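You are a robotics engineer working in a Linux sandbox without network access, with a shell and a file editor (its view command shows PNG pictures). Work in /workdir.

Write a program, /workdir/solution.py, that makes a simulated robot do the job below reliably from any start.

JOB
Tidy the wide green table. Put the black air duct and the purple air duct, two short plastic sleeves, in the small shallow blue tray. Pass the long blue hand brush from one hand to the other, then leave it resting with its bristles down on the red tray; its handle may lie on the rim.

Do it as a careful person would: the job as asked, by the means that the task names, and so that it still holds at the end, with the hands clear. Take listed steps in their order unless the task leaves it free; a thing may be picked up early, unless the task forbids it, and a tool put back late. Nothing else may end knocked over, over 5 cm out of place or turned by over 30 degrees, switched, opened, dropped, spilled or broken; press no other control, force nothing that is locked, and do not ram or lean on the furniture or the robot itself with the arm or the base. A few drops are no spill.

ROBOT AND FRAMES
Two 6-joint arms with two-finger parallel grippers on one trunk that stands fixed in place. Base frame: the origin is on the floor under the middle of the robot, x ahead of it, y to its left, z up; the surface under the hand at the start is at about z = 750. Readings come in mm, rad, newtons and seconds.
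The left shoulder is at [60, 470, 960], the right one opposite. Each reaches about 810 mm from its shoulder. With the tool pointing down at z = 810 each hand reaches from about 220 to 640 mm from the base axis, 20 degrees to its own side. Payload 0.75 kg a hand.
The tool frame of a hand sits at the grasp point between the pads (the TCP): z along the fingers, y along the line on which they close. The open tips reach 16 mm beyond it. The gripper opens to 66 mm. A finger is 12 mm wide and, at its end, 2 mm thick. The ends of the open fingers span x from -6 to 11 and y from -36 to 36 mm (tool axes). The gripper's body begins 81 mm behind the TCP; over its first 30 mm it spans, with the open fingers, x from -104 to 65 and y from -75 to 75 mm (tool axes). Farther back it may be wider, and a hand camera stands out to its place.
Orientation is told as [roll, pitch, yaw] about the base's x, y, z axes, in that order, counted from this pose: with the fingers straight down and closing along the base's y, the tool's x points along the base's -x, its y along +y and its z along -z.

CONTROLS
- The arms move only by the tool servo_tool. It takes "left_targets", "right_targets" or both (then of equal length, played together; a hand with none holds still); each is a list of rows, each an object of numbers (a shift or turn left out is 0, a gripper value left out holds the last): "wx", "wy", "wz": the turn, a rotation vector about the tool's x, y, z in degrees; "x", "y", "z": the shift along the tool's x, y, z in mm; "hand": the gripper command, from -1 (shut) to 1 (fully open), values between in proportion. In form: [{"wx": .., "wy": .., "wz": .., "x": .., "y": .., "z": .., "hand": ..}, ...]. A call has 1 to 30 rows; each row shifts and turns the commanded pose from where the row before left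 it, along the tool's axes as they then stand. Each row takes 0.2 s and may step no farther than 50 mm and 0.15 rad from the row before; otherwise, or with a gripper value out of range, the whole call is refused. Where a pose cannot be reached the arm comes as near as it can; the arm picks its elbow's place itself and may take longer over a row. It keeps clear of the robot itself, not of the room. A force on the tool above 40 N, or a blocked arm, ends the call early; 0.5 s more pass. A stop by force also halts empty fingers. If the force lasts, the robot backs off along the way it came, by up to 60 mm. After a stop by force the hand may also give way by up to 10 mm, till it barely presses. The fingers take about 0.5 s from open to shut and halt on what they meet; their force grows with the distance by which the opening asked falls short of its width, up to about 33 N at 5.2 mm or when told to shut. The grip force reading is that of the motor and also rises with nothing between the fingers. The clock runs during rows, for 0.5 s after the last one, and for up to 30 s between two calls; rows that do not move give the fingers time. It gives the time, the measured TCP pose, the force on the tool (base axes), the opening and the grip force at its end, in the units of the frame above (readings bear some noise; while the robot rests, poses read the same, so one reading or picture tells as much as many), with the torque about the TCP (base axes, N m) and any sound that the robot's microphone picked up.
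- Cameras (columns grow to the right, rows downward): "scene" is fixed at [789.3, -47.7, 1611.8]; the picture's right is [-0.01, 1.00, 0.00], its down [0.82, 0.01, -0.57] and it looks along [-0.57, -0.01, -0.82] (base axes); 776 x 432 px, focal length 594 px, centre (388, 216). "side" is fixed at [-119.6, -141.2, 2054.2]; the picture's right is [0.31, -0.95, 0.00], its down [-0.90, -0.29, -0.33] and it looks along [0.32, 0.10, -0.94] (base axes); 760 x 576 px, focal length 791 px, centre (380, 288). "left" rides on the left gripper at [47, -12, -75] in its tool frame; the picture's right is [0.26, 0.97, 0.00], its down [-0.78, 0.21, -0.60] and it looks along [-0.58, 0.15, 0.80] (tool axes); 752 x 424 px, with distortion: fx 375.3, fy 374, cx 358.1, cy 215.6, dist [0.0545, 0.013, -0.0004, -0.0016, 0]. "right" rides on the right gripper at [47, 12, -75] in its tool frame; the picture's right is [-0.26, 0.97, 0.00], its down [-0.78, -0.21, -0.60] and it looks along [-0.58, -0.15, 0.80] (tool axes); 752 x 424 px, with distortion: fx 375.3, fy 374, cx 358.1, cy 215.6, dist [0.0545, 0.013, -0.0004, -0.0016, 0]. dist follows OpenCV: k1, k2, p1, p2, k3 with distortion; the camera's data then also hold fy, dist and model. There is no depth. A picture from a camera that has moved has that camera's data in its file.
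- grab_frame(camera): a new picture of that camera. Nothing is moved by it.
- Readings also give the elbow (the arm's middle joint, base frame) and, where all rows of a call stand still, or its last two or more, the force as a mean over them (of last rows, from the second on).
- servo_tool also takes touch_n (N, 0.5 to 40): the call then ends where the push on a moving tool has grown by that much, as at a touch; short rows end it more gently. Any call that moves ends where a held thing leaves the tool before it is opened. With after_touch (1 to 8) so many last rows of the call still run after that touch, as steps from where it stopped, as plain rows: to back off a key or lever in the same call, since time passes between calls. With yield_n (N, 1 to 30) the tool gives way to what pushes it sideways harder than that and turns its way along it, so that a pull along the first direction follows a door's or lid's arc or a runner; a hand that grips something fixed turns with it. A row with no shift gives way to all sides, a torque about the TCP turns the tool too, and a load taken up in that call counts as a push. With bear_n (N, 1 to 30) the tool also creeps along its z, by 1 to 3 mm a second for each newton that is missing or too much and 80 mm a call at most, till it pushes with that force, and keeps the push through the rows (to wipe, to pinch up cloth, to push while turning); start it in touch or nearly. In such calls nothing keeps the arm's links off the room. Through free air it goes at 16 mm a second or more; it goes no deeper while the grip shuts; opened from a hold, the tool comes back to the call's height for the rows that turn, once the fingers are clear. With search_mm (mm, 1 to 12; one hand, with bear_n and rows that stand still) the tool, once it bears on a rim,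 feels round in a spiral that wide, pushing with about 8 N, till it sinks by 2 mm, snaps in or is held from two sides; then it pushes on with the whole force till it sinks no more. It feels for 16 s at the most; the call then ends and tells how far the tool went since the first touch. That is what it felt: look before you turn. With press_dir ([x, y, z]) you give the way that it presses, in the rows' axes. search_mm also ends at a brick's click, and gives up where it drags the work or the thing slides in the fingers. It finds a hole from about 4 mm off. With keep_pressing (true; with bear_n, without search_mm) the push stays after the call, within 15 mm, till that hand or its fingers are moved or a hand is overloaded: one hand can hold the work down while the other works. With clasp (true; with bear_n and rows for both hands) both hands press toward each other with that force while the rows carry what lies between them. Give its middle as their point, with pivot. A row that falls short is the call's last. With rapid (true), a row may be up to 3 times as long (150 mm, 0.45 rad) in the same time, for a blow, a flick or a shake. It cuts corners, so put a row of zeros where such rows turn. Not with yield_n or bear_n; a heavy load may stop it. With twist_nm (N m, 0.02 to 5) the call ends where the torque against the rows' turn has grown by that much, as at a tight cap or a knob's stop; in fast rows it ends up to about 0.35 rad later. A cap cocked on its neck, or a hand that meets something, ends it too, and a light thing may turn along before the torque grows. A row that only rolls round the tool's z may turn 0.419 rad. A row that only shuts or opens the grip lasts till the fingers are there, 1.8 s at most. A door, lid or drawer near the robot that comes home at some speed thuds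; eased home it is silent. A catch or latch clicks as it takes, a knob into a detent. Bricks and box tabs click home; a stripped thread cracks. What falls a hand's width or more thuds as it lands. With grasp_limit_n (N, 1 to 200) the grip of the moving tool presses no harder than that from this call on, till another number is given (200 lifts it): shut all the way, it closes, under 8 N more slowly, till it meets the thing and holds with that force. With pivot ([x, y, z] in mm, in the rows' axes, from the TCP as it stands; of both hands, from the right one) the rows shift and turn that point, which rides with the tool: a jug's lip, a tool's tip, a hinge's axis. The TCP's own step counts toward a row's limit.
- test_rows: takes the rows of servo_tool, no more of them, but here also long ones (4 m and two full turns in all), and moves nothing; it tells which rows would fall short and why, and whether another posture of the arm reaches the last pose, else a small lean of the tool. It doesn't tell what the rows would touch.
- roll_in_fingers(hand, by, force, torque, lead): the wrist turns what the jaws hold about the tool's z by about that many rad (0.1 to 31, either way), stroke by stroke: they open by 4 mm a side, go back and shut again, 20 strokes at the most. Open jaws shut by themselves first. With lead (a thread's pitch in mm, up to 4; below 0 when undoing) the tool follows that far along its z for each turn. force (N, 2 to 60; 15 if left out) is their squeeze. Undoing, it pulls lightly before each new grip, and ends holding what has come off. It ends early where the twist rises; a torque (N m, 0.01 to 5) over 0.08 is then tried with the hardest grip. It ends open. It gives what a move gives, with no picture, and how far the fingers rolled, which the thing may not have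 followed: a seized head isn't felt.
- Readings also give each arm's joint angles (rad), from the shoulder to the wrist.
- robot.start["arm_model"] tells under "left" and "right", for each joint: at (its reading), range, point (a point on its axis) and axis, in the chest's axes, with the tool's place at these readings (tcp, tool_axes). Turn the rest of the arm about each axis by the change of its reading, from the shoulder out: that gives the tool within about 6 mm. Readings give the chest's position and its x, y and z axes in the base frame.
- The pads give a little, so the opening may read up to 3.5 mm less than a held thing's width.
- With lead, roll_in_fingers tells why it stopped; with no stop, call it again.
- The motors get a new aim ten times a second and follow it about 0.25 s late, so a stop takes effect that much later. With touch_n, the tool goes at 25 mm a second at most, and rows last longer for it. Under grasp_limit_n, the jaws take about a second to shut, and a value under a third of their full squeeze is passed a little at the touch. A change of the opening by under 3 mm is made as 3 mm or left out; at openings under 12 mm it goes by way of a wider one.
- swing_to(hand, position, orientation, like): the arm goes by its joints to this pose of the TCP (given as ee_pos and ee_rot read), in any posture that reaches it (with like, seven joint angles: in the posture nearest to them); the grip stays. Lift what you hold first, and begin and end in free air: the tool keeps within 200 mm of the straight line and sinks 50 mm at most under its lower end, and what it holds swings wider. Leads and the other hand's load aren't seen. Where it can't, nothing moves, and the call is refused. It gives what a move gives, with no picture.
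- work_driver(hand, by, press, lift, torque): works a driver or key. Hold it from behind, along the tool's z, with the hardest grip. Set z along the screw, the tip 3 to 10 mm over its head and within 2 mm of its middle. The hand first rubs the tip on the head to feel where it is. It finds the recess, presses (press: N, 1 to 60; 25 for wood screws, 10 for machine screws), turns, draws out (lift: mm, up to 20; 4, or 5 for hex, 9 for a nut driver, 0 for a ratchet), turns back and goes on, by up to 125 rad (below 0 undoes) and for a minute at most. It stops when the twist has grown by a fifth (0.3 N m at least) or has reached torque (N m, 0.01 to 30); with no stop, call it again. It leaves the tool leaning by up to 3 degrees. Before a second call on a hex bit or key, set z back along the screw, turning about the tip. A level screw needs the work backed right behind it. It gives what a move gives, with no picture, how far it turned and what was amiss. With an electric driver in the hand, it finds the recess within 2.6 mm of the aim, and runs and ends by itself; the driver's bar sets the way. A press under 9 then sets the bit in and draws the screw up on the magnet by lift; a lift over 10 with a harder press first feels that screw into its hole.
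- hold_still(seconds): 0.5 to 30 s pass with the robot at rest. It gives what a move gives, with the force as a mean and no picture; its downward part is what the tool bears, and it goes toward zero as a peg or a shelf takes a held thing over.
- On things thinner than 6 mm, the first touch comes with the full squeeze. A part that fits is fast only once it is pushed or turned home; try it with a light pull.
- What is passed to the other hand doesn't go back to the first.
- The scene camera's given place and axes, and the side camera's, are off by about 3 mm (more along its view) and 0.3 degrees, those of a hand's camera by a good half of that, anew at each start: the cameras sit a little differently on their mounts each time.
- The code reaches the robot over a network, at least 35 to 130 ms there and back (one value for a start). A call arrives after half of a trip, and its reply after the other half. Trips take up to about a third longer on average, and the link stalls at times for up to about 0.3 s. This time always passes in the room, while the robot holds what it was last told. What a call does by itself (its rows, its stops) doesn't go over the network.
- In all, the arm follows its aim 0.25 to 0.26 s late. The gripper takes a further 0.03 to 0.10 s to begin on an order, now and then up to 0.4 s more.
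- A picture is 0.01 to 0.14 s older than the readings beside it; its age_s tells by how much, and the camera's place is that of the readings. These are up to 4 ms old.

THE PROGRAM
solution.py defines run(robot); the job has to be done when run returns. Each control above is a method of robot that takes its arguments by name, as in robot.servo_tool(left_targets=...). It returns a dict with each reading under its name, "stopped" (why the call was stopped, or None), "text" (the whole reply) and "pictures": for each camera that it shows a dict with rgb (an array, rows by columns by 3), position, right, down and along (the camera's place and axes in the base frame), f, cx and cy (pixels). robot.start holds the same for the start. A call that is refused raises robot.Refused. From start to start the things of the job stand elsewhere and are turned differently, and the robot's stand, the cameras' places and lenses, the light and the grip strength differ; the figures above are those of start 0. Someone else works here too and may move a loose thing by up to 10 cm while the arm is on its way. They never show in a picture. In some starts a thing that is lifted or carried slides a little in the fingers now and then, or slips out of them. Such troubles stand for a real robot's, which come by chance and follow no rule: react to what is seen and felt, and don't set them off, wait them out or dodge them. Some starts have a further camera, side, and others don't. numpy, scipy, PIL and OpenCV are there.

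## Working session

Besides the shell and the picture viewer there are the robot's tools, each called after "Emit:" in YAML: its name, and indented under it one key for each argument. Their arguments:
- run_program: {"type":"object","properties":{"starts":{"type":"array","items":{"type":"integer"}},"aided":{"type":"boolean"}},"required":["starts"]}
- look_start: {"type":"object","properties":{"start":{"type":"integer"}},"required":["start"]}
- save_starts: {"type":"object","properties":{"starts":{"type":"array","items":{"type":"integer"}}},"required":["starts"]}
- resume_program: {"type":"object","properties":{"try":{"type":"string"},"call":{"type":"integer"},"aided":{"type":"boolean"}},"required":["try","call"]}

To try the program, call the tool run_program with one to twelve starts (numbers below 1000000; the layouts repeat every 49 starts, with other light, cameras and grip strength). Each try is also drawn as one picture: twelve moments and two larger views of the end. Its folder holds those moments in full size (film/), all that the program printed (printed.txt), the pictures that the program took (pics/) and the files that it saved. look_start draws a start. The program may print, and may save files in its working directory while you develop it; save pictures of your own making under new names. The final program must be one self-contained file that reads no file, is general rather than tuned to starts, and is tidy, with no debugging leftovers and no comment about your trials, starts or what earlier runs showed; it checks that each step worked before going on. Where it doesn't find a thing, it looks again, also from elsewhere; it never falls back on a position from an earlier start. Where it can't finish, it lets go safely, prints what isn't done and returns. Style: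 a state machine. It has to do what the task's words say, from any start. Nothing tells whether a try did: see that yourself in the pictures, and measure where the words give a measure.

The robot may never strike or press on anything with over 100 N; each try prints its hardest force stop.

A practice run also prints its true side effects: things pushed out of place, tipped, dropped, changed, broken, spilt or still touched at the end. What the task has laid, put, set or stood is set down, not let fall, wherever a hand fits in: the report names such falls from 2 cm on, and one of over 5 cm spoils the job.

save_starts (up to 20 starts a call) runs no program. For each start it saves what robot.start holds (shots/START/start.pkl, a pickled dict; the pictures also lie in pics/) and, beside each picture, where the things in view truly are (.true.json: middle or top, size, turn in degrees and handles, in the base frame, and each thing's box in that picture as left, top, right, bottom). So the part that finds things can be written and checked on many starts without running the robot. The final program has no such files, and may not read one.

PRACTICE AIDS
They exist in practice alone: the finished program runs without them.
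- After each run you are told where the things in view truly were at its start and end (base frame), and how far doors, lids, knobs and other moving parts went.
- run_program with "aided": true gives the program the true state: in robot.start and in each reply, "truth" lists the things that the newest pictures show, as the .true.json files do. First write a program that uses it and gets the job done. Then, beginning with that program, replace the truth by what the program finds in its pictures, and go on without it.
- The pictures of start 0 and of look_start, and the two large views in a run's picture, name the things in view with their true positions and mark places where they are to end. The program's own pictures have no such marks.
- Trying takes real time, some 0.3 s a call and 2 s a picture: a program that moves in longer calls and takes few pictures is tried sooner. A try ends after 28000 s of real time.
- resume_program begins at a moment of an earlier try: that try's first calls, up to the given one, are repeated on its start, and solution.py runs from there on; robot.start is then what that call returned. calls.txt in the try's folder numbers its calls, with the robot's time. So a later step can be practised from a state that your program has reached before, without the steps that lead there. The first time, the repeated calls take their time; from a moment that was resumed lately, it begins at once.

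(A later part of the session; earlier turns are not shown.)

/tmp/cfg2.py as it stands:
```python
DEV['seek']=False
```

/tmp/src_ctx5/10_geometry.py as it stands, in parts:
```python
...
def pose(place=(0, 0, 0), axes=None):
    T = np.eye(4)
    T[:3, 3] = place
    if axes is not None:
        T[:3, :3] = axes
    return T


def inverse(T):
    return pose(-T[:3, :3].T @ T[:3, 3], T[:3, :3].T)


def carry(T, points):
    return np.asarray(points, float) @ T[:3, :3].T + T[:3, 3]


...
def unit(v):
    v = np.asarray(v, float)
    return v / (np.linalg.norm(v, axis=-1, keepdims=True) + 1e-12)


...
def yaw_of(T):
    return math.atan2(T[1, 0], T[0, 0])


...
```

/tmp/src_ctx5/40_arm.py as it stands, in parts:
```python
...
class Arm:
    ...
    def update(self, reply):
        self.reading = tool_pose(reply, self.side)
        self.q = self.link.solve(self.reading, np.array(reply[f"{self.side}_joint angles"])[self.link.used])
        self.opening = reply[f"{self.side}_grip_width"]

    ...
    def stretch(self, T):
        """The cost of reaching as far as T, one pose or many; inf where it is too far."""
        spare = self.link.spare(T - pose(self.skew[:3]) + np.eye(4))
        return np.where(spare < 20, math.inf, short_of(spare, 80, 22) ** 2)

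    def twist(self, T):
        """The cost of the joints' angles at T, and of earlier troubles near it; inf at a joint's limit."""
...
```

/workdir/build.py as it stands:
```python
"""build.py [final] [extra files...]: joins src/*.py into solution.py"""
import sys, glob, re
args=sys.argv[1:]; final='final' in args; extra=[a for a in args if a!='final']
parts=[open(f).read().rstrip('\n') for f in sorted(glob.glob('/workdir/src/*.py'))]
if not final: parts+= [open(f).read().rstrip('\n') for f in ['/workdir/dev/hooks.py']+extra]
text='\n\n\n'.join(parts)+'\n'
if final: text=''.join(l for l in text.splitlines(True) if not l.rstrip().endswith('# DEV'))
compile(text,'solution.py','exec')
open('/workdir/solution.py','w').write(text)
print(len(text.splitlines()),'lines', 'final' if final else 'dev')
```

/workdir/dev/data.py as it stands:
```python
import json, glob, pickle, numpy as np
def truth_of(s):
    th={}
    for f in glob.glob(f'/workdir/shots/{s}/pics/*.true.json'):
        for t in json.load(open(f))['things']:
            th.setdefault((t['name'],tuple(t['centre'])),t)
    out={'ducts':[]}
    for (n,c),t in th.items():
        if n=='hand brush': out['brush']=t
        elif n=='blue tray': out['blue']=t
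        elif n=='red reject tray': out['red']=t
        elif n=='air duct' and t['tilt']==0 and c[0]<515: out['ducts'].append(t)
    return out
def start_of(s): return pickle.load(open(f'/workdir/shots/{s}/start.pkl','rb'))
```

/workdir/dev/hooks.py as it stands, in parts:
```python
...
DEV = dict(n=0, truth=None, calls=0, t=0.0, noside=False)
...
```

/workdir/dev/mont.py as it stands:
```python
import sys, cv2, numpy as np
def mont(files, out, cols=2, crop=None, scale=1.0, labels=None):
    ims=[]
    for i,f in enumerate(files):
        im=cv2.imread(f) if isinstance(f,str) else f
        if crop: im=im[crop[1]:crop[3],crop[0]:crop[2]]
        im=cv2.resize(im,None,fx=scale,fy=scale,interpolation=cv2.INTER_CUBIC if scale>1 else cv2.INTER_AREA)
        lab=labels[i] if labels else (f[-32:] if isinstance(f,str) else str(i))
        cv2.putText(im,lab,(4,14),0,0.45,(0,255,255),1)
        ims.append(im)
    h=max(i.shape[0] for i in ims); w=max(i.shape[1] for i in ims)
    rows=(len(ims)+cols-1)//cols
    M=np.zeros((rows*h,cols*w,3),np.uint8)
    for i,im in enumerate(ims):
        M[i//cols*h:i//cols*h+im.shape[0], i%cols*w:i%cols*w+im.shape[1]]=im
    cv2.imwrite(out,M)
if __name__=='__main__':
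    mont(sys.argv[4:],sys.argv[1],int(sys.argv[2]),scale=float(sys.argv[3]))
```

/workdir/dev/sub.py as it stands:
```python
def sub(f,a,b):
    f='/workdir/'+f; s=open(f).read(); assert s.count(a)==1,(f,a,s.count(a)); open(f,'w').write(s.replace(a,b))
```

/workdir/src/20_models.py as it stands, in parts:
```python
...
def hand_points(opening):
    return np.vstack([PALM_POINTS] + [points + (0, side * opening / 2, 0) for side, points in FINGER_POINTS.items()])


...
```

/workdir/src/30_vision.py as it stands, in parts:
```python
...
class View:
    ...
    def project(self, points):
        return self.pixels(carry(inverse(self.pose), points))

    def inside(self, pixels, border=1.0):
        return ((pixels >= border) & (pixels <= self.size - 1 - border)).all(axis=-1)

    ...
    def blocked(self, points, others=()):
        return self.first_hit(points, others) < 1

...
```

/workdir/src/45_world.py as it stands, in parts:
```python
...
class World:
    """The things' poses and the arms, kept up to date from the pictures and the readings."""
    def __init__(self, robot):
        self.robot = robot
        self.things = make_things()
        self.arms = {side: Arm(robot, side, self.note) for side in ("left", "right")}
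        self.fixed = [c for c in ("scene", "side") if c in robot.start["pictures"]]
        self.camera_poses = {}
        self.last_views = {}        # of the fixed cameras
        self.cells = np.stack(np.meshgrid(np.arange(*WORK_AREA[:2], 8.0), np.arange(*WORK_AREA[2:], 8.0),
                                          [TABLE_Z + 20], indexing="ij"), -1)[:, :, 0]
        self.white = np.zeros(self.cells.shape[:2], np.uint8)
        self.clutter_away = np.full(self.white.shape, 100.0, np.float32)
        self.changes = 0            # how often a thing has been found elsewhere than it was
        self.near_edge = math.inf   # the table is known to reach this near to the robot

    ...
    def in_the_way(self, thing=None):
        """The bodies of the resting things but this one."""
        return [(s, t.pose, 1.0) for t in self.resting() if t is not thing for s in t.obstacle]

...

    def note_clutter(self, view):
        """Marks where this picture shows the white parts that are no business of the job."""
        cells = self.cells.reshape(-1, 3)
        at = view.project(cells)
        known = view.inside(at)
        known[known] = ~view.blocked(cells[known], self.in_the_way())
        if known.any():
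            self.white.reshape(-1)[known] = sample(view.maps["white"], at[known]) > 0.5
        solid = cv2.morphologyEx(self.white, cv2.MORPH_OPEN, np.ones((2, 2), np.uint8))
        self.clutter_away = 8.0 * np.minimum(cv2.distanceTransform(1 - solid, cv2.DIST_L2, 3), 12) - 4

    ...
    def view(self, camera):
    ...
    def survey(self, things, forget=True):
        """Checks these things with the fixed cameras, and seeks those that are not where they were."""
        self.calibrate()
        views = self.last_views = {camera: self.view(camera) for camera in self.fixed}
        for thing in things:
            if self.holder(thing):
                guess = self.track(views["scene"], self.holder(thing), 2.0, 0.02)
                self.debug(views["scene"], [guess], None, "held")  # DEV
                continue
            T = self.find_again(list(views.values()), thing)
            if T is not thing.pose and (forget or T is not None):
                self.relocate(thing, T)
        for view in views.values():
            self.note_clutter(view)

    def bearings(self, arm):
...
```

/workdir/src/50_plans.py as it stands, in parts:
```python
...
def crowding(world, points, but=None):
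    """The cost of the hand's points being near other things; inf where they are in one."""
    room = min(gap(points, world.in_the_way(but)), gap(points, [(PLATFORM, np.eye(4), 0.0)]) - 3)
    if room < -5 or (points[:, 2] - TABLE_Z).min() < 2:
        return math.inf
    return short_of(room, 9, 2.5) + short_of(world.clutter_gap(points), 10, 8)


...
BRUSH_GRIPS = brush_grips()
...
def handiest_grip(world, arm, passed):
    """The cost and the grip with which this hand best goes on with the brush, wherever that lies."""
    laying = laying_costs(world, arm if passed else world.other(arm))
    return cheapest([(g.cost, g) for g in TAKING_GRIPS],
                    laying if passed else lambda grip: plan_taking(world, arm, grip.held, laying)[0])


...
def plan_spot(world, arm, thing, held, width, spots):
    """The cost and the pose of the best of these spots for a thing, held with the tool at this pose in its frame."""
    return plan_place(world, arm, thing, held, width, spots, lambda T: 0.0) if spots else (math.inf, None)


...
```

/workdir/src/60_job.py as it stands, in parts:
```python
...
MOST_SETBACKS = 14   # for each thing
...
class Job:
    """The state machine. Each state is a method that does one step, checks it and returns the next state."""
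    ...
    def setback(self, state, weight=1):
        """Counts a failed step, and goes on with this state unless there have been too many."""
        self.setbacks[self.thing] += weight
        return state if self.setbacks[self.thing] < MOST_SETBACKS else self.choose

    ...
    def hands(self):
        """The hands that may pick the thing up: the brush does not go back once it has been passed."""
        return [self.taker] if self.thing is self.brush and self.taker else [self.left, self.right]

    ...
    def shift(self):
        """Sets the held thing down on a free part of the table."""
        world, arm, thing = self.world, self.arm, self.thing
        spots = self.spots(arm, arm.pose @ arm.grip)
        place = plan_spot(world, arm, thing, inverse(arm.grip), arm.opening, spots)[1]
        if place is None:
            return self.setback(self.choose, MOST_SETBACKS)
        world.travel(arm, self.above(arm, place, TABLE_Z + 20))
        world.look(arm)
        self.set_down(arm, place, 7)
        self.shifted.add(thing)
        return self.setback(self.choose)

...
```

```bash
cd /workdir; cat dev/dry.py | head -120
```

```text
"""kinematic dry run: perfect eyes, no friction; reports the least true clearances. usage: dry.py seeds [-v]"""
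import sys, glob, time, copy
sys.path.insert(0,'/workdir/dev')
for f in sorted(glob.glob('/workdir/src/*.py')): exec(compile(open(f).read(), f, 'exec'))
from data import *
V='-v' in sys.argv
def I(v): return '[' + ','.join(f'{x:.0f}' for x in v) + ']'
def desc(g):
    if g is None: return 'None'
    z=g.pose[:3,2]
    if not g.end: return f"l{np.degrees(np.arccos(-z[2])):.0f}"
    fl='F' if g.pose[0,0]*(1 if g.end=='front' else -1)>0 else 'N'
    return f"{g.pose[0,3]:.0f}{g.end[0]}{np.degrees(np.arcsin(abs(z[0]))):.0f}{fl}"+(f"r{np.degrees(np.arctan2(z[1],-z[2])):.0f}" if abs(z[1])>.01 else '')
for n in 'debug debug_seek'.split(): setattr(World,n,lambda *a:None)
Arm.debug_lag=lambda *a:None
World.debug_plans=lambda s,p: V and print('  plans',[f"{a.side}:{c:.1f} {desc(g)}" for c,g,a in p])
World.debug_route=lambda s,a,r: V and print(f'  route {a.side} room {r[0]:.0f}',I(r[1][:3,3]),I(r[3][:3,3]))
World.debug_clear=lambda s,a,w,h: S.seq.append('CLEAR'+I(w*h))
def dstate(s,job,st):
    S.state=st.__name__
    if S.state!='choose': S.seq.append(S.state[:4]+(f'({job.arm.side[0]}{desc(job.grip)})' if S.state in('present','lay','shift') else ''))
    if V: print('==',S.state,job.thing.name,job.arm and job.arm.side,desc(job.grip))
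    if S.move and S.state==S.move[1] and job.thing.name==S.move[2]: S.someone(S.move[0]); S.move=None
World.debug_state=dstate
class Sim:
    class Refused(Exception): pass
    def __init__(s, layout, rng):
        s.start=start_of(layout); s.rng=rng; s.seq=[]; s.state=''; s.move=None; s.worst={}; s.rows=0
        s.reply={k:v for k,v in s.start.items() if k!='pictures'}
    def grab_frame(s,camera): return s.start
    def hold_still(s,seconds): return s.reply
    def someone(s,name):
        w=s.w; t=w.things[name]
        for _ in range(200):
            T=nudged(t.pose,np.r_[heading(s.rng.uniform(0,7))*s.rng.uniform(35,100),0,0,s.rng.uniform(-.3,.3)])
            p=carry(T,t.points)
            inner=[o for o in w.resting() if t.size and not o.size and t.inset(carry(o.pose,o.middle))>0]
            bodies=[(b,o.pose,0) for o in w.resting() if o is not t and o not in inner for b in o.shape.solids]+[(PLATFORM,np.eye(4),0)]
            hands=[b for a in w.arms.values() for b in a.bodies(0)]
            if gap(p,bodies+hands)>3 and w.clutter_gap(p)>3 and p[p[:,2]<TABLE_Z+5,0].min()>s.edge and T[1,3]<420:
                w.relocate(t,T); s.seq.append(f'<{name}{I(T[:2,3])}>'); return
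    def servo_tool(s,**kw):
        side='left' if 'left_targets' in kw else 'right'; arm=s.w.arms[side]; T=tool_pose(s.reply,side); q=arm.q
        for r in kw[side+'_targets']:
            s.rows+=1
            if 'hand' in r:
                o=(r['hand']+1)*FULL_OPENING/2
                s.reply[side+'_grip_width']=o if o>1 else s.job.grip.width; continue
            step=np.array([r[k] for k in 'x y z wx wy wz'.split()]); assert np.linalg.norm(step[:3])<=50 and np.linalg.norm(step[3:])<=8.6
            n=max(1,int(max(np.linalg.norm(step[:3]),3*np.linalg.norm(step[3:]))/10))
            for k in range(1,n+1):
                P=T@pose(step[:3]*k/n,turn(np.radians(step[3:])*k/n)); s.check(arm,P)
            T=P; q=arm.link.solve(T,q)
            s.low('spare',arm.link.spare(T)-10); s.low('play',arm.link.play(q)*200)
        s.reply[side+'_ee_pos']=T[:3,3]; s.reply[side+'_ee_rot']=Rotation.from_matrix(T[:3,:3]@TOOL_DOWN).as_euler('xyz')
        Q=np.zeros(7); Q[arm.link.used]=q; s.reply[side+'_joint angles']=Q
        return s.reply
    def low(s,key,v):
        key=f'{s.state[:4]}:{key}'
        if v<s.worst.get(key,99): s.worst[key]=v
    def check(s,arm,T):
        w=s.w; hand=carry(T,hand_points(arm.opening)); other=w.other(arm)
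        load=carry(T@arm.grip,arm.load.points) if arm.load else None
        for t in w.resting():
            b=[(x,t.pose,0) for x in t.obstacle]
            if not (t is s.job.thing and s.state in('pick','stow','lay','shift')): s.low('hand-'+t.name[:5],gap(hand,b))
            if load is not None and not (t is s.job.trays[arm.load] and s.state in('stow','lay')): s.low('load-'+t.name[:5],gap(load,b)+2)
        pts=hand if load is None else np.vstack([hand,load])
        s.low('platform',gap(pts,[(PLATFORM,np.eye(4),0)])); s.low('clutter',w.clutter_gap(pts)+3)
        s.low('other',gap(hand if other.load else pts,other.bodies(0))); s.low('table',hand[:,2].min()-TABLE_Z+2)
        if other.load and s.state!='take_over': s.low('otherload',gap(hand,[(x,other.pose@other.grip,0) for x in other.load.obstacle]))
def perfect(w):
    def look(arm,target=None,anew=False):
        for a in w.arms.values():
            if a.load: a.load.pose=a.pose@a.grip
        return True
    w.look=look; w.survey=lambda *a,**k: look(None)
def dry(seed,setup=None):
    global S
    rng=np.random.default_rng(seed); layout=seed%49
    S=Sim(layout,rng); job=S.job=Job(S); w=S.w=job.world
    for a in w.arms.values(): a.lag_up=a.lag_up*0; a.lag_down=a.lag_down*0
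    import os
    f=f'/tmp/dry_{layout}.pkl'
    if not os.path.exists(f):
        w.survey(list(w.things.values())); pickle.dump(({n:t.pose for n,t in w.things.items()},w.white,w.clutter_away),open(f,'wb'))
    poses,w.white,w.clutter_away=pickle.load(open(f,'rb'))
    for n,T in poses.items(): w.things[n].pose=T
    perfect(w)
    for t in w.things.values(): S.__dict__.setdefault('orig',{})[t.name]=t.pose
    S.edge=min(carry(t.pose,t.points[t.points[:,2]<5])[:,0].min() for t in w.things.values())-12
    if seed>=49:
        S.move=[('black duct','approach','black duct'),('purple duct','approach','purple duct'),('black duct','approach','black duct'),('purple duct','approach','purple duct'),('brush','approach','brush'),('brush','approach','brush'),
                ('red tray','approach','brush'),('blue tray','stow','black duct'),('blue tray','approach','purple duct'),('red tray','lay','brush')][rng.integers(10)]
    if setup: setup(S)
    import io,contextlib
    t0=time.time(); out=io.StringIO()
    with contextlib.redirect_stdout(sys.stdout if V else out): job.run()
    bad={k:round(v) for k,v in S.worst.items() if v<(-2.5 if k[-5:] in ('red t','blue ') else 2)}
    seq=' '.join(S.seq).replace('appr pick stow veri','D').replace('surv insp ','').replace(' veri chec','')
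    ok=len(job.done)==3
    if bad or not ok or 'shif' in seq or '-a' in sys.argv: print(seed,f'L{layout}','ok' if ok else 'FAIL',f'{time.time()-t0:.0f}s',seq,bad,flush=True)
if __name__=='__main__':
    for seed in eval(sys.argv[1]):
        try: dry(seed)
        except Exception:
            import traceback; print(seed,'CRASH',traceback.format_exc()[-600:],flush=True)
```

```bash
cd /workdir; cat > dev/dumpstate.py <<'EOF'
def dump_job(job, name):
    w = job.world
    th = {n: {k: getattr(t, k) for k in ('pose', 'doubt', 'askew')} for n, t in w.things.items()}
    ar = {s: {**{k: getattr(a, k) for k in ('reading', 'q', 'opening', 'skew', 'grip', 'sag', 'troubles', 'aim')}, 'load': a.load and a.load.name} for s, a in w.arms.items()}
    _pickle.dump(dict(things=th, arms=ar, white=w.white, clutter_away=w.clutter_away, near_edge=w.near_edge, thing=job.thing.name, arm=job.arm and job.arm.side,
                      grip=BRUSH_GRIPS.index(job.grip) if job.grip in BRUSH_GRIPS else None, giver=job.giver and job.giver.side, taker=job.taker and job.taker.side,
                      start={k: v for k, v in job.robot.start.items() if k != 'truth'} if DEV.get('first', True) else None), open(name, 'wb'))
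    DEV['first'] = False
_dbg_state = World.debug_state
def _dumping_state(self, job, state):
    _dbg_state(self, job, state)
    if state.__name__ in ('approach', 'shift', 'present', 'lay') and job.thing is job.brush: dump_job(job, f"state_{DEV['calls']:03d}_{state.__name__}.pkl")
World.debug_state = _dumping_state
EOF
python3 build.py /tmp/cfg2.py dev/dumpstate.py
```

```text
2110 lines dev
```

Emit:
run_program:
  starts: [2537]
  aided: true

```text
start 2537: the program ran to its end; ended at 149 s after 88 calls; force stops 0; side effects: none; picture: runs/026_start2537/film.png
truly, at the start (base frame, mm): air duct middle [329.0, 4.0, 763.0], turned 129.0 degrees; blue tray middle [399.0, 139.0, 764.0], turned 176.0 degrees; air duct middle [431.0, -17.0, 763.0], turned 41.0 degrees; hand brush middle [339.0, -319.0, 789.0], turned 83.0 degrees; red reject tray middle [475.0, -300.0, 785.0], turned -90.0 degrees; fan power button middle [576.0, 95.0, 773.0], slid to -0.0 (shut 0.0, open 2.0); fan housing middle [595.0, 90.0, 774.0], turned -90.0 degrees; battery cell middle [595.0, 47.0, 768.0], turned -90.0 degrees; motor lead middle [624.0, 161.0, 789.0]; fan power button middle [570.0, -165.0, 773.0], slid to -0.0 (shut 0.0, open 2.0); handle cover middle [598.0, 236.0, 760.0], turned -6.0 degrees; handle cover middle [601.0, 236.0, 754.0], turned -3.0 degrees; handle cover middle [598.0, 238.0, 751.0], turned 4.0 degrees; handle cover middle [604.0, 238.0, 757.0], turned 7.0 degrees; fan housing middle [589.0, -170.0, 774.0], turned -95.0 degrees; air duct middle [670.0, 50.0, 763.0], turned -90.0 degrees
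truly, at the end (base frame, mm): air duct middle [432.0, 136.0, 767.0], turned 125.0 degrees; blue tray middle [398.0, 139.0, 764.0], turned 176.0 degrees; air duct middle [366.0, 139.0, 767.0], turned -8.0 degrees; hand brush middle [334.0, -317.0, 789.0], turned 82.0 degrees; red reject tray middle [475.0, -300.0, 785.0], turned -90.0 degrees; trim ring middle [600.0, -409.0, 816.0], turned -90.0 degrees; air duct middle [600.0, -406.0, 799.0], turned -90.0 degrees; impeller middle [600.0, -406.0, 797.0], turned -90.0 degrees; fan power button middle [581.0, -456.0, 773.0], slid to -0.0 (shut 0.0, open 2.0); hand fan middle [600.0, -461.0, 774.0], turned -90.0 degrees; handle cover middle [600.0, -497.0, 781.0], turned -90.0 degrees; cell spring middle [583.0, -246.0, 764.0], slid to -0.0 (shut 0.0, open 3.0); handle cover middle [598.0, 236.0, 760.0], turned -6.0 degrees; handle cover middle [598.0, 238.0, 751.0], turned 4.0 degrees; handle cover middle [604.0, 238.0, 757.0], turned 7.0 degrees; handle cover middle [601.0, 236.0, 754.0], turned -3.0 degrees
truly, parts that move: fan power button slides from 0 (shut) to 2 (open) mm: -0 at the start, -0 to -0 on the way, -0 at the end; cell spring slides from 0 (shut) to 3 (open) mm: -0 at the start, -0 to 1.3 on the way, -0 at the end; motor shaft turns from 0 (shut) to 360 (open) degrees: 0 at the start, 0 to 0 on the way, 0 at the end
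surv insp appr pick appr pick stow veri appr pick stow veri appr pick shif(r5r11N) put_ chec
Not done: brush
```

```bash
cd /workdir; ls runs/026_start2537/*.pkl; cat > dev/loadstate.py <<'EOF'
import sys, glob, time, pickle
for f in sorted(glob.glob('/workdir/src/*.py')): exec(compile(open(f).read(), f, 'exec'))
np.set_printoptions(precision=1, suppress=True, linewidth=170)
def I(v): return '[' + ','.join(f'{x:.0f}' for x in v) + ']'
def desc(g):
    if g is None: return 'None'
    z=g.pose[:3,2]
    if not g.end: return f"l{np.degrees(np.arccos(-z[2])):.0f}"
    fl='F' if g.pose[0,0]*(1 if g.end=='front' else -1)>0 else 'N'
    return f"{g.pose[0,3]:.0f}{g.end[0]}{np.degrees(np.arcsin(abs(z[0]))):.0f}{fl}"+(f"r{np.degrees(np.arctan2(z[1],-z[2])):.0f}" if abs(z[1])>.01 else '')
for n in 'debug debug_seek debug_route debug_clear debug_state'.split(): setattr(World,n,lambda *a:None)
World.debug_plans=lambda s,p: print('  plans',[f"{a.side}:{c:.1f} {desc(g)}" for c,g,a in p])
def load(path):
    import os
    d=pickle.load(open(path,'rb'))
    start=d['start'] or pickle.load(open(sorted(glob.glob(os.path.dirname(path)+'/state_*.pkl'))[0],'rb'))['start']
    class R: pass
    r=R(); r.start=start
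    job=Job(r); w=job.world
    for n,t in d['things'].items(): w.things[n].__dict__.update(t)
    for s,a in d['arms'].items(): w.arms[s].__dict__.update(a); w.arms[s].load=a['load'] and w.things[a['load']]
    w.white,w.clutter_away,w.near_edge=d['white'],d['clutter_away'],d['near_edge']
    job.thing=w.things[d['thing']]; job.arm=d['arm'] and w.arms[d['arm']]; job.grip=None if d['grip'] is None else BRUSH_GRIPS[d['grip']]
    job.giver=d['giver'] and w.arms[d['giver']]; job.taker=d['taker'] and w.arms[d['taker']]
    return job,w
EOF
cat > /tmp/t1.py <<'EOF'
exec(open('/workdir/dev/loadstate.py').read())
for p in sorted(glob.glob('/workdir/runs/026_start2537/state_*.pkl'))[:2]:
    job,w=load(p); arm=job.right; print(p,'edge',w.near_edge, 'skew',arm.skew*[1,1,1,57,57,57])
    t=time.time()
    for hand in job.hands():
        c,g=handiest_grip(w,hand,False); print(hand.side,c,desc(g),f'{time.time()-t:.1f}s')
    spots=job.spots(arm,job.brush.pose); print(len(spots),f'{time.time()-t:.1f}s')
    g=next(g for g in BRUSH_GRIPS if desc(g)=='5r11N')
    held=inverse(arm.grip) if arm.load else g.held
    for c,T in spots[:12]:
        print(f'{c:.1f}',I(T[:3,3]),f'{np.degrees(yaw_of(T)):.0f}',arm.stretch(T@held),arm.twist(T@held),crowding(w,carry(T@held,hand_points(45)),job.brush))
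    print(plan_spot(w,arm,job.brush,held,35,spots)[0])
EOF
export OMP_NUM_THREADS=1 OPENBLAS_NUM_THREADS=1; python3 /tmp/t1.py
```

```text
runs/026_start2537/state_068_approach.pkl
runs/026_start2537/state_082_shift.pkl
/workdir/runs/026_start2537/state_068_approach.pkl edge 329.91339765755515 skew [0. 0. 0. 0. 0. 0.]
left 3.1140407158936796 -76f50N 7.4s
right inf None 7.4s
150 14.2s
38.4 [332,-80,750] -120 0.0 0.0 0.0
38.5 [440,-38,750] -30 inf 1.3594035928143111 0.0
38.7 [475,-20,750] 0 inf inf 0.0
39.1 [505,-20,750] 0 inf inf 0.0
39.4 [332,-110,750] -120 0.0 0.0 0.0
39.5 [362,-80,750] -120 0.0 0.0 0.0
40.7 [350,-85,750] -90 0.0 0.0 0.0
41.4 [350,-115,750] -90 0.0 0.0 0.0
41.5 [475,-50,750] 0 inf inf 0.0
41.6 [440,-68,750] -30 12.054782715511868 0.04357883962739211 0.0
42.5 [470,-38,750] -30 inf inf 0.0
43.5 [440,-8,750] -30 inf inf 0.0
38.38181849367146
/workdir/runs/026_start2537/state_082_shift.pkl edge 329.91339765755515 skew [ 1.  -2.6 -1.2  0.2 -2.3 -0. ]
left 3.1140407158936796 -76f50N 6.5s
right inf None 6.6s
2 14.1s
61.2 [505,-50,750] 0 inf inf 0.024677476687656963
inf [422,-20,750] 120 inf inf 0.5823794417002315
inf
```

```bash
cd /workdir; cat > /tmp/t1.py <<'EOF'
import pickle,glob,numpy as np,cv2
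ims=[]
for p in sorted(glob.glob('/workdir/runs/026_start2537/state_*.pkl'))[:2]:
    d=pickle.load(open(p,'rb')); ims.append(cv2.resize(d['white']*255,None,fx=4,fy=4,interpolation=cv2.INTER_NEAREST)); ims.append(np.full((4,ims[0].shape[1]),128,np.uint8))
cv2.imwrite('/tmp/white.png',np.vstack(ims))
EOF
python3 /tmp/t1.py; python3 dev/mont.py /tmp/m.jpg 2 0.8 runs/026_start2537/dbg_03[2-5].jpg /tmp/white.png; grep -n '"white"' -B8 -A6 src/30_vision.py
```

```text
16-        "red": ramp((r - np.maximum(g, b)) / total, 0.08, 0.17),
17-        "purple": ramp((np.minimum(r, b) - g) / total, 0.0, 0.05) * ramp((r - g) / total, 0.01, 0.05),
18-    }
19-    straw = ramp((g - b) / total, 0.015, 0.04) * ramp((r - g) / total, -0.015, 0.01) * (1 - maps["red"])
20-    grey = ramp(np.maximum(np.abs(g - r), np.abs(g - b)) / total, 0.065, 0.035) * ramp(total / light, 1.6, 1.3)
21-    dark = ramp(total / light, 0.6, 0.42)
22-    plain = 1 - np.maximum.reduce(list(maps.values()))
23-    maps["black"] = np.maximum(grey, dark) * plain
24:    maps["white"] = ramp(green, 0.035, 0.015) * ramp(total / light, 1.25, 1.55) * plain
25-    return {**maps, "straw": cv2.GaussianBlur(straw, (0, 0), 1.5)}
26-
27-
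28-def sample(image, pixels):
29-    flat = pixels.reshape(-1, 2).astype(np.float32)
30-    parts = [cv2.remap(image, flat[None, i:i + 30000], None, cv2.INTER_LINEAR)[0]
--
232-    cell = 5.0 if thing.period else 4.0
233-    xs, ys = np.arange(*WORK_AREA[:2], cell), np.arange(*WORK_AREA[2:], cell)
234-    grid = np.stack(np.meshgrid(xs, ys, [TABLE_Z + thing.top], indexing="ij"), -1).reshape(-1, 3)
235-    at = view.project(grid)
236-    known = view.inside(at)
237-    known[known] = ~view.blocked(grid[known], others)
238-    wanted = unwanted = view.maps[thing.shape.colour]
239-    if thing.shape.colour == "black":  # other things have dark holes, too
240:        wanted = wanted - 2 * view.maps["purple"] - view.maps["white"]
241:        unwanted = unwanted + view.maps["white"]
242-    layers = np.array([sample(wanted, at) * known, sample(unwanted, at) * known, known], np.float32)
243-    half = int(max(np.linalg.norm(p, axis=1).max() for p in thing.plan) / cell) + 7
244-    size = [fft.next_fast_len(n + 2 * half, real=True) for n in (len(xs), len(ys))]
245-    layers = fft.rfft2(layers.reshape(3, len(xs), -1), size)
246-    yaws = np.arange(0, thing.period, math.pi / 26) if thing.period else np.zeros(1)
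247-    scores = []
```

View /tmp/m.jpg

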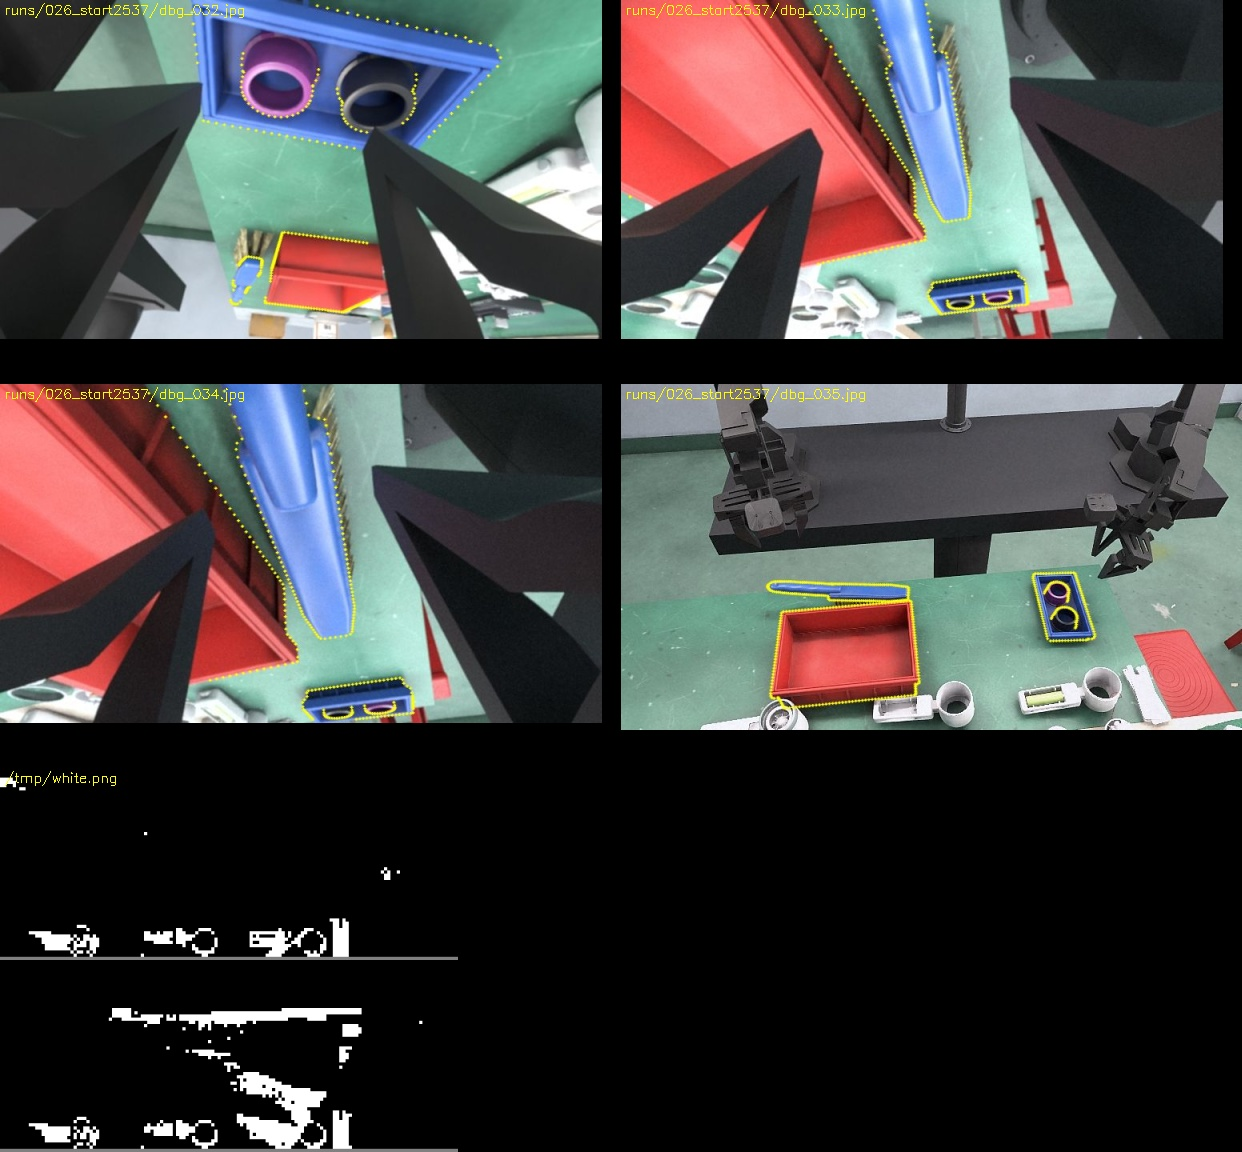

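```bash
cd /workdir; cp -r src /tmp/src_ctx6; cat > /tmp/p10.py <<'EOF'
import sys; sys.path.insert(0,'/workdir/dev')
from sub import sub
sub('src/45_world.py','''        self.clutter_away = np.full(self.white.shape, 100.0, np.float32)
''','''        self.charted = np.zeros(self.white.size, bool)   # the cells that a fixed camera has shown
        self.clutter_away = np.full(self.white.shape, 100.0, np.float32)
''')
sub('src/45_world.py','''    def note_clutter(self, view):
        """Marks where this picture shows the white parts that are no business of the job."""
        cells = self.cells.reshape(-1, 3)
        at = view.project(cells)
        known = view.inside(at)
        known[known] = ~view.blocked(cells[known], self.in_the_way())
''','''    def note_clutter(self, view, fixed):
        """Marks where this picture shows the white parts that are no business of the job.

        A hand's camera only fills in what the fixed ones miss, and only from above: glare looks white, too.
        """
        cells = self.cells.reshape(-1, 3)
        at = view.project(cells)
        known = view.inside(at)
        if not fixed:
            known &= ~self.charted & (unit(view.pose[:3, 3] - cells)[:, 2] > 0.5)
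        known[known] = ~view.blocked(cells[known], self.in_the_way())
        self.charted |= known & fixed
''')
sub('src/45_world.py','''        for view in views.values():
            self.note_clutter(view)
''','''        for view in views.values():
            self.note_clutter(view, fixed=True)
''')
sub('src/45_world.py','''            self.note_clutter(view)
        self.debug(view, list(guesses.values()), arm)  # DEV''','''            self.note_clutter(view, fixed=False)
        self.debug(view, list(guesses.values()), arm)  # DEV''')
sub('src/60_job.py','''        if place is None:
            return self.setback(self.choose, MOST_SETBACKS)
''','''        if place is None:
            return self.setback(self.survey, 6)
''')
EOF
cat dev/sub.py; python3 /tmp/p10.py; cat src/10_geometry.py | sed -n 1,175p
```

```text
def sub(f,a,b):
    f='/workdir/'+f; s=open(f).read(); assert s.count(a)==1,(f,a,s.count(a)); open(f,'w').write(s.replace(a,b))
# ------------------------------------------------------------------ geometry
# A pose is a 4 x 4 matrix; lengths are in mm and angles in rad.

UP = np.array([0.0, 0.0, 1.0])
TOOL_DOWN = np.diag([-1.0, 1.0, -1.0])
HALF_TURN = np.diag([-1.0, -1.0, 1.0])
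UPSIDE_DOWN = np.diag([1.0, -1.0, -1.0])


def pose(place=(0, 0, 0), axes=None):
    T = np.eye(4)
    T[:3, 3] = place
    if axes is not None:
        T[:3, :3] = axes
    return T


def inverse(T):
    return pose(-T[:3, :3].T @ T[:3, 3], T[:3, :3].T)


def carry(T, points):
    return np.asarray(points, float) @ T[:3, :3].T + T[:3, 3]


def turn(vector):
    return Rotation.from_rotvec(vector).as_matrix()


def turn_of(axes):
    return Rotation.from_matrix(axes[:3, :3]).as_rotvec()


def shifted(T, by):
    return pose(T[:3, 3] + np.asarray(by, float), T[:3, :3])


def nudged(T, step):
    """T, shifted by step[:3] and turned about its own origin by step[3:] (base axes)."""
    return pose(T[:3, 3] + step[:3], turn(step[3:]) @ T[:3, :3])


def step_between(A, B):
    """The step that nudges A onto B."""
    return np.r_[B[:3, 3] - A[:3, 3], turn_of(B[:3, :3] @ A[:3, :3].T)]


def offset(A, B, lever):
    """How far two poses are apart; a turn counts by what it moves the end of a lever."""
    step = step_between(A, B)
    return max(np.linalg.norm(step[:3]), lever * np.linalg.norm(step[3:]))


def unit(v):
    v = np.asarray(v, float)
    return v / (np.linalg.norm(v, axis=-1, keepdims=True) + 1e-12)


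def heading(yaw):
    return np.array([math.cos(yaw), math.sin(yaw), 0.0])


def yaw_of(T):
    return math.atan2(T[1, 0], T[0, 0])


def wrap(angle, period=2 * math.pi):
    return (angle + period / 2) % period - period / 2


def short_of(value, wanted, scale):
    """A cost that grows as a value falls short of what is wanted."""
    return (np.maximum(wanted - value, 0.0) / scale) ** 2


def standing(x, y, yaw=0.0, z=TABLE_Z):
    return pose((x, y, z), turn(UP * yaw))


def tool_axes(yaw, lean=0.0):
    """Fingers down, closing square to the heading yaw, their tips leaning toward that heading."""
    return turn(UP * yaw) @ turn((0, -lean, 0)) @ TOOL_DOWN


def box(x0, x1, y0, y1, z0, z1):
    return np.array([(x, y, z) for x in (x0, x1) for y in (y0, y1) for z in (z0, z1)], float)


def ring(radius, z, count=32):
    a = np.arange(count) * 2 * math.pi / count
    return np.c_[radius * np.cos(a), radius * np.sin(a), np.full(count, float(z))]


class Solid:
    """A convex body."""

    def __init__(self, corners):
        self.hull = ConvexHull(corners)
        self.corners = self.hull.points[self.hull.vertices]
        self.planes = np.unique(self.hull.equations.round(5), axis=0)
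        self.middle = (self.corners.min(axis=0) + self.corners.max(axis=0)) / 2
        self.radius = np.linalg.norm(self.corners - self.middle, axis=1).max()

    def depth(self, points):
        """How far the points lie outside (at least); below zero they are inside."""
        out = np.linalg.norm(points - self.middle, axis=1) - self.radius
        near = out < 40
        out[near] = np.maximum(out[near], (points[near] @ self.planes[:, :3].T + self.planes[:, 3]).max(axis=1))
        return out

    def entry(self, eye, points, grow=0.0):
        """Where the rays from the eye (0) through the points (1) enter; inf where they miss."""
        rays, toward = points - eye, self.middle - eye
        near = toward @ toward - (rays @ toward) ** 2 / (rays ** 2).sum(1) < (self.radius + 2 * grow) ** 2
        found = np.full(len(points), np.inf)
        if near.any():
            rate = rays[near] @ self.planes[:, :3].T
            rate = np.where(np.abs(rate) < 1e-9, 1e-9, rate)
            at = (grow - self.planes[:, :3] @ eye - self.planes[:, 3]) / rate
            enter = np.where(rate < 0, at, 0.0).max(axis=1)
            leave = np.where(rate > 0, at, np.inf).min(axis=1)
            found[near] = np.where(enter < leave, enter, np.inf)
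        return found

    def surface(self, spacing):
        """Points all over the body's faces."""
        points = []
        for a, b, c in self.hull.points[self.hull.simplices]:
            n = math.ceil(max(np.linalg.norm([b - a, c - a, c - b], axis=1)) / spacing)
            points += [a + (i * (b - a) + j * (c - a)) / n for i in range(n + 1) for j in range(n + 1 - i)]
        points = np.vstack([self.corners, points])
        return points[np.unique(np.round(points / spacing), axis=0, return_index=True)[1]]

    def edge_samples(self, spacing):
        """Rows of: a point on an edge, the edge's direction, the normals of its two faces."""
        rows = []
        hull = self.hull
        for face, others in enumerate(hull.neighbors):
            for k, other in enumerate(others):
                n1, n2 = hull.equations[face, :3], hull.equations[other, :3]
                if other < face or n1 @ n2 > 0.99999:
                    continue
                a, b = hull.points[np.delete(hull.simplices[face], k)]
                count = max(1, round(np.linalg.norm(b - a) / spacing))
                for t in (np.arange(count) + 0.5) / count:
                    rows.append((a + t * (b - a), unit(b - a), n1, n2))
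        return np.array(rows)


class Shape:
    """A thing as a union of convex bodies; the coloured ones give its outline in a picture."""

    def __init__(self, colour, coloured, plain=(), spacing=4.0):
        self.colour = colour
        self.coloured = [Solid(c) for c in coloured]
        self.solids = self.coloured + [Solid(c) for c in plain]
        self.edges = [s.edge_samples(spacing) for s in self.coloured]
        self.corners = np.vstack([s.corners for s in self.solids])

    def outline(self, eye):
        """Points of the outline seen from the eye, with its direction and outward normal there."""
        found = []
        for solid, edges in zip(self.coloured, self.edges):
            ray = edges[:, 0] - eye
            edges = edges[(ray * edges[:, 2]).sum(1) * (ray * edges[:, 3]).sum(1) < 0]
            point, along = edges[:, 0], edges[:, 1]
            normal = unit(np.cross(along, point - eye))
            normal *= np.sign((normal * (edges[:, 2] + edges[:, 3])).sum(1))[:, None]
            keep = np.abs((unit(point - eye) * along).sum(1)) < 0.97
            for other in self.solids:
                if other is not solid:
                    behind = np.inf if other in self.coloured else 0.97
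                    keep &= ~(other.entry(eye, point + normal) < behind)
            found.append(np.stack([point, along, normal], 1)[keep])
        return np.vstack(found)
```

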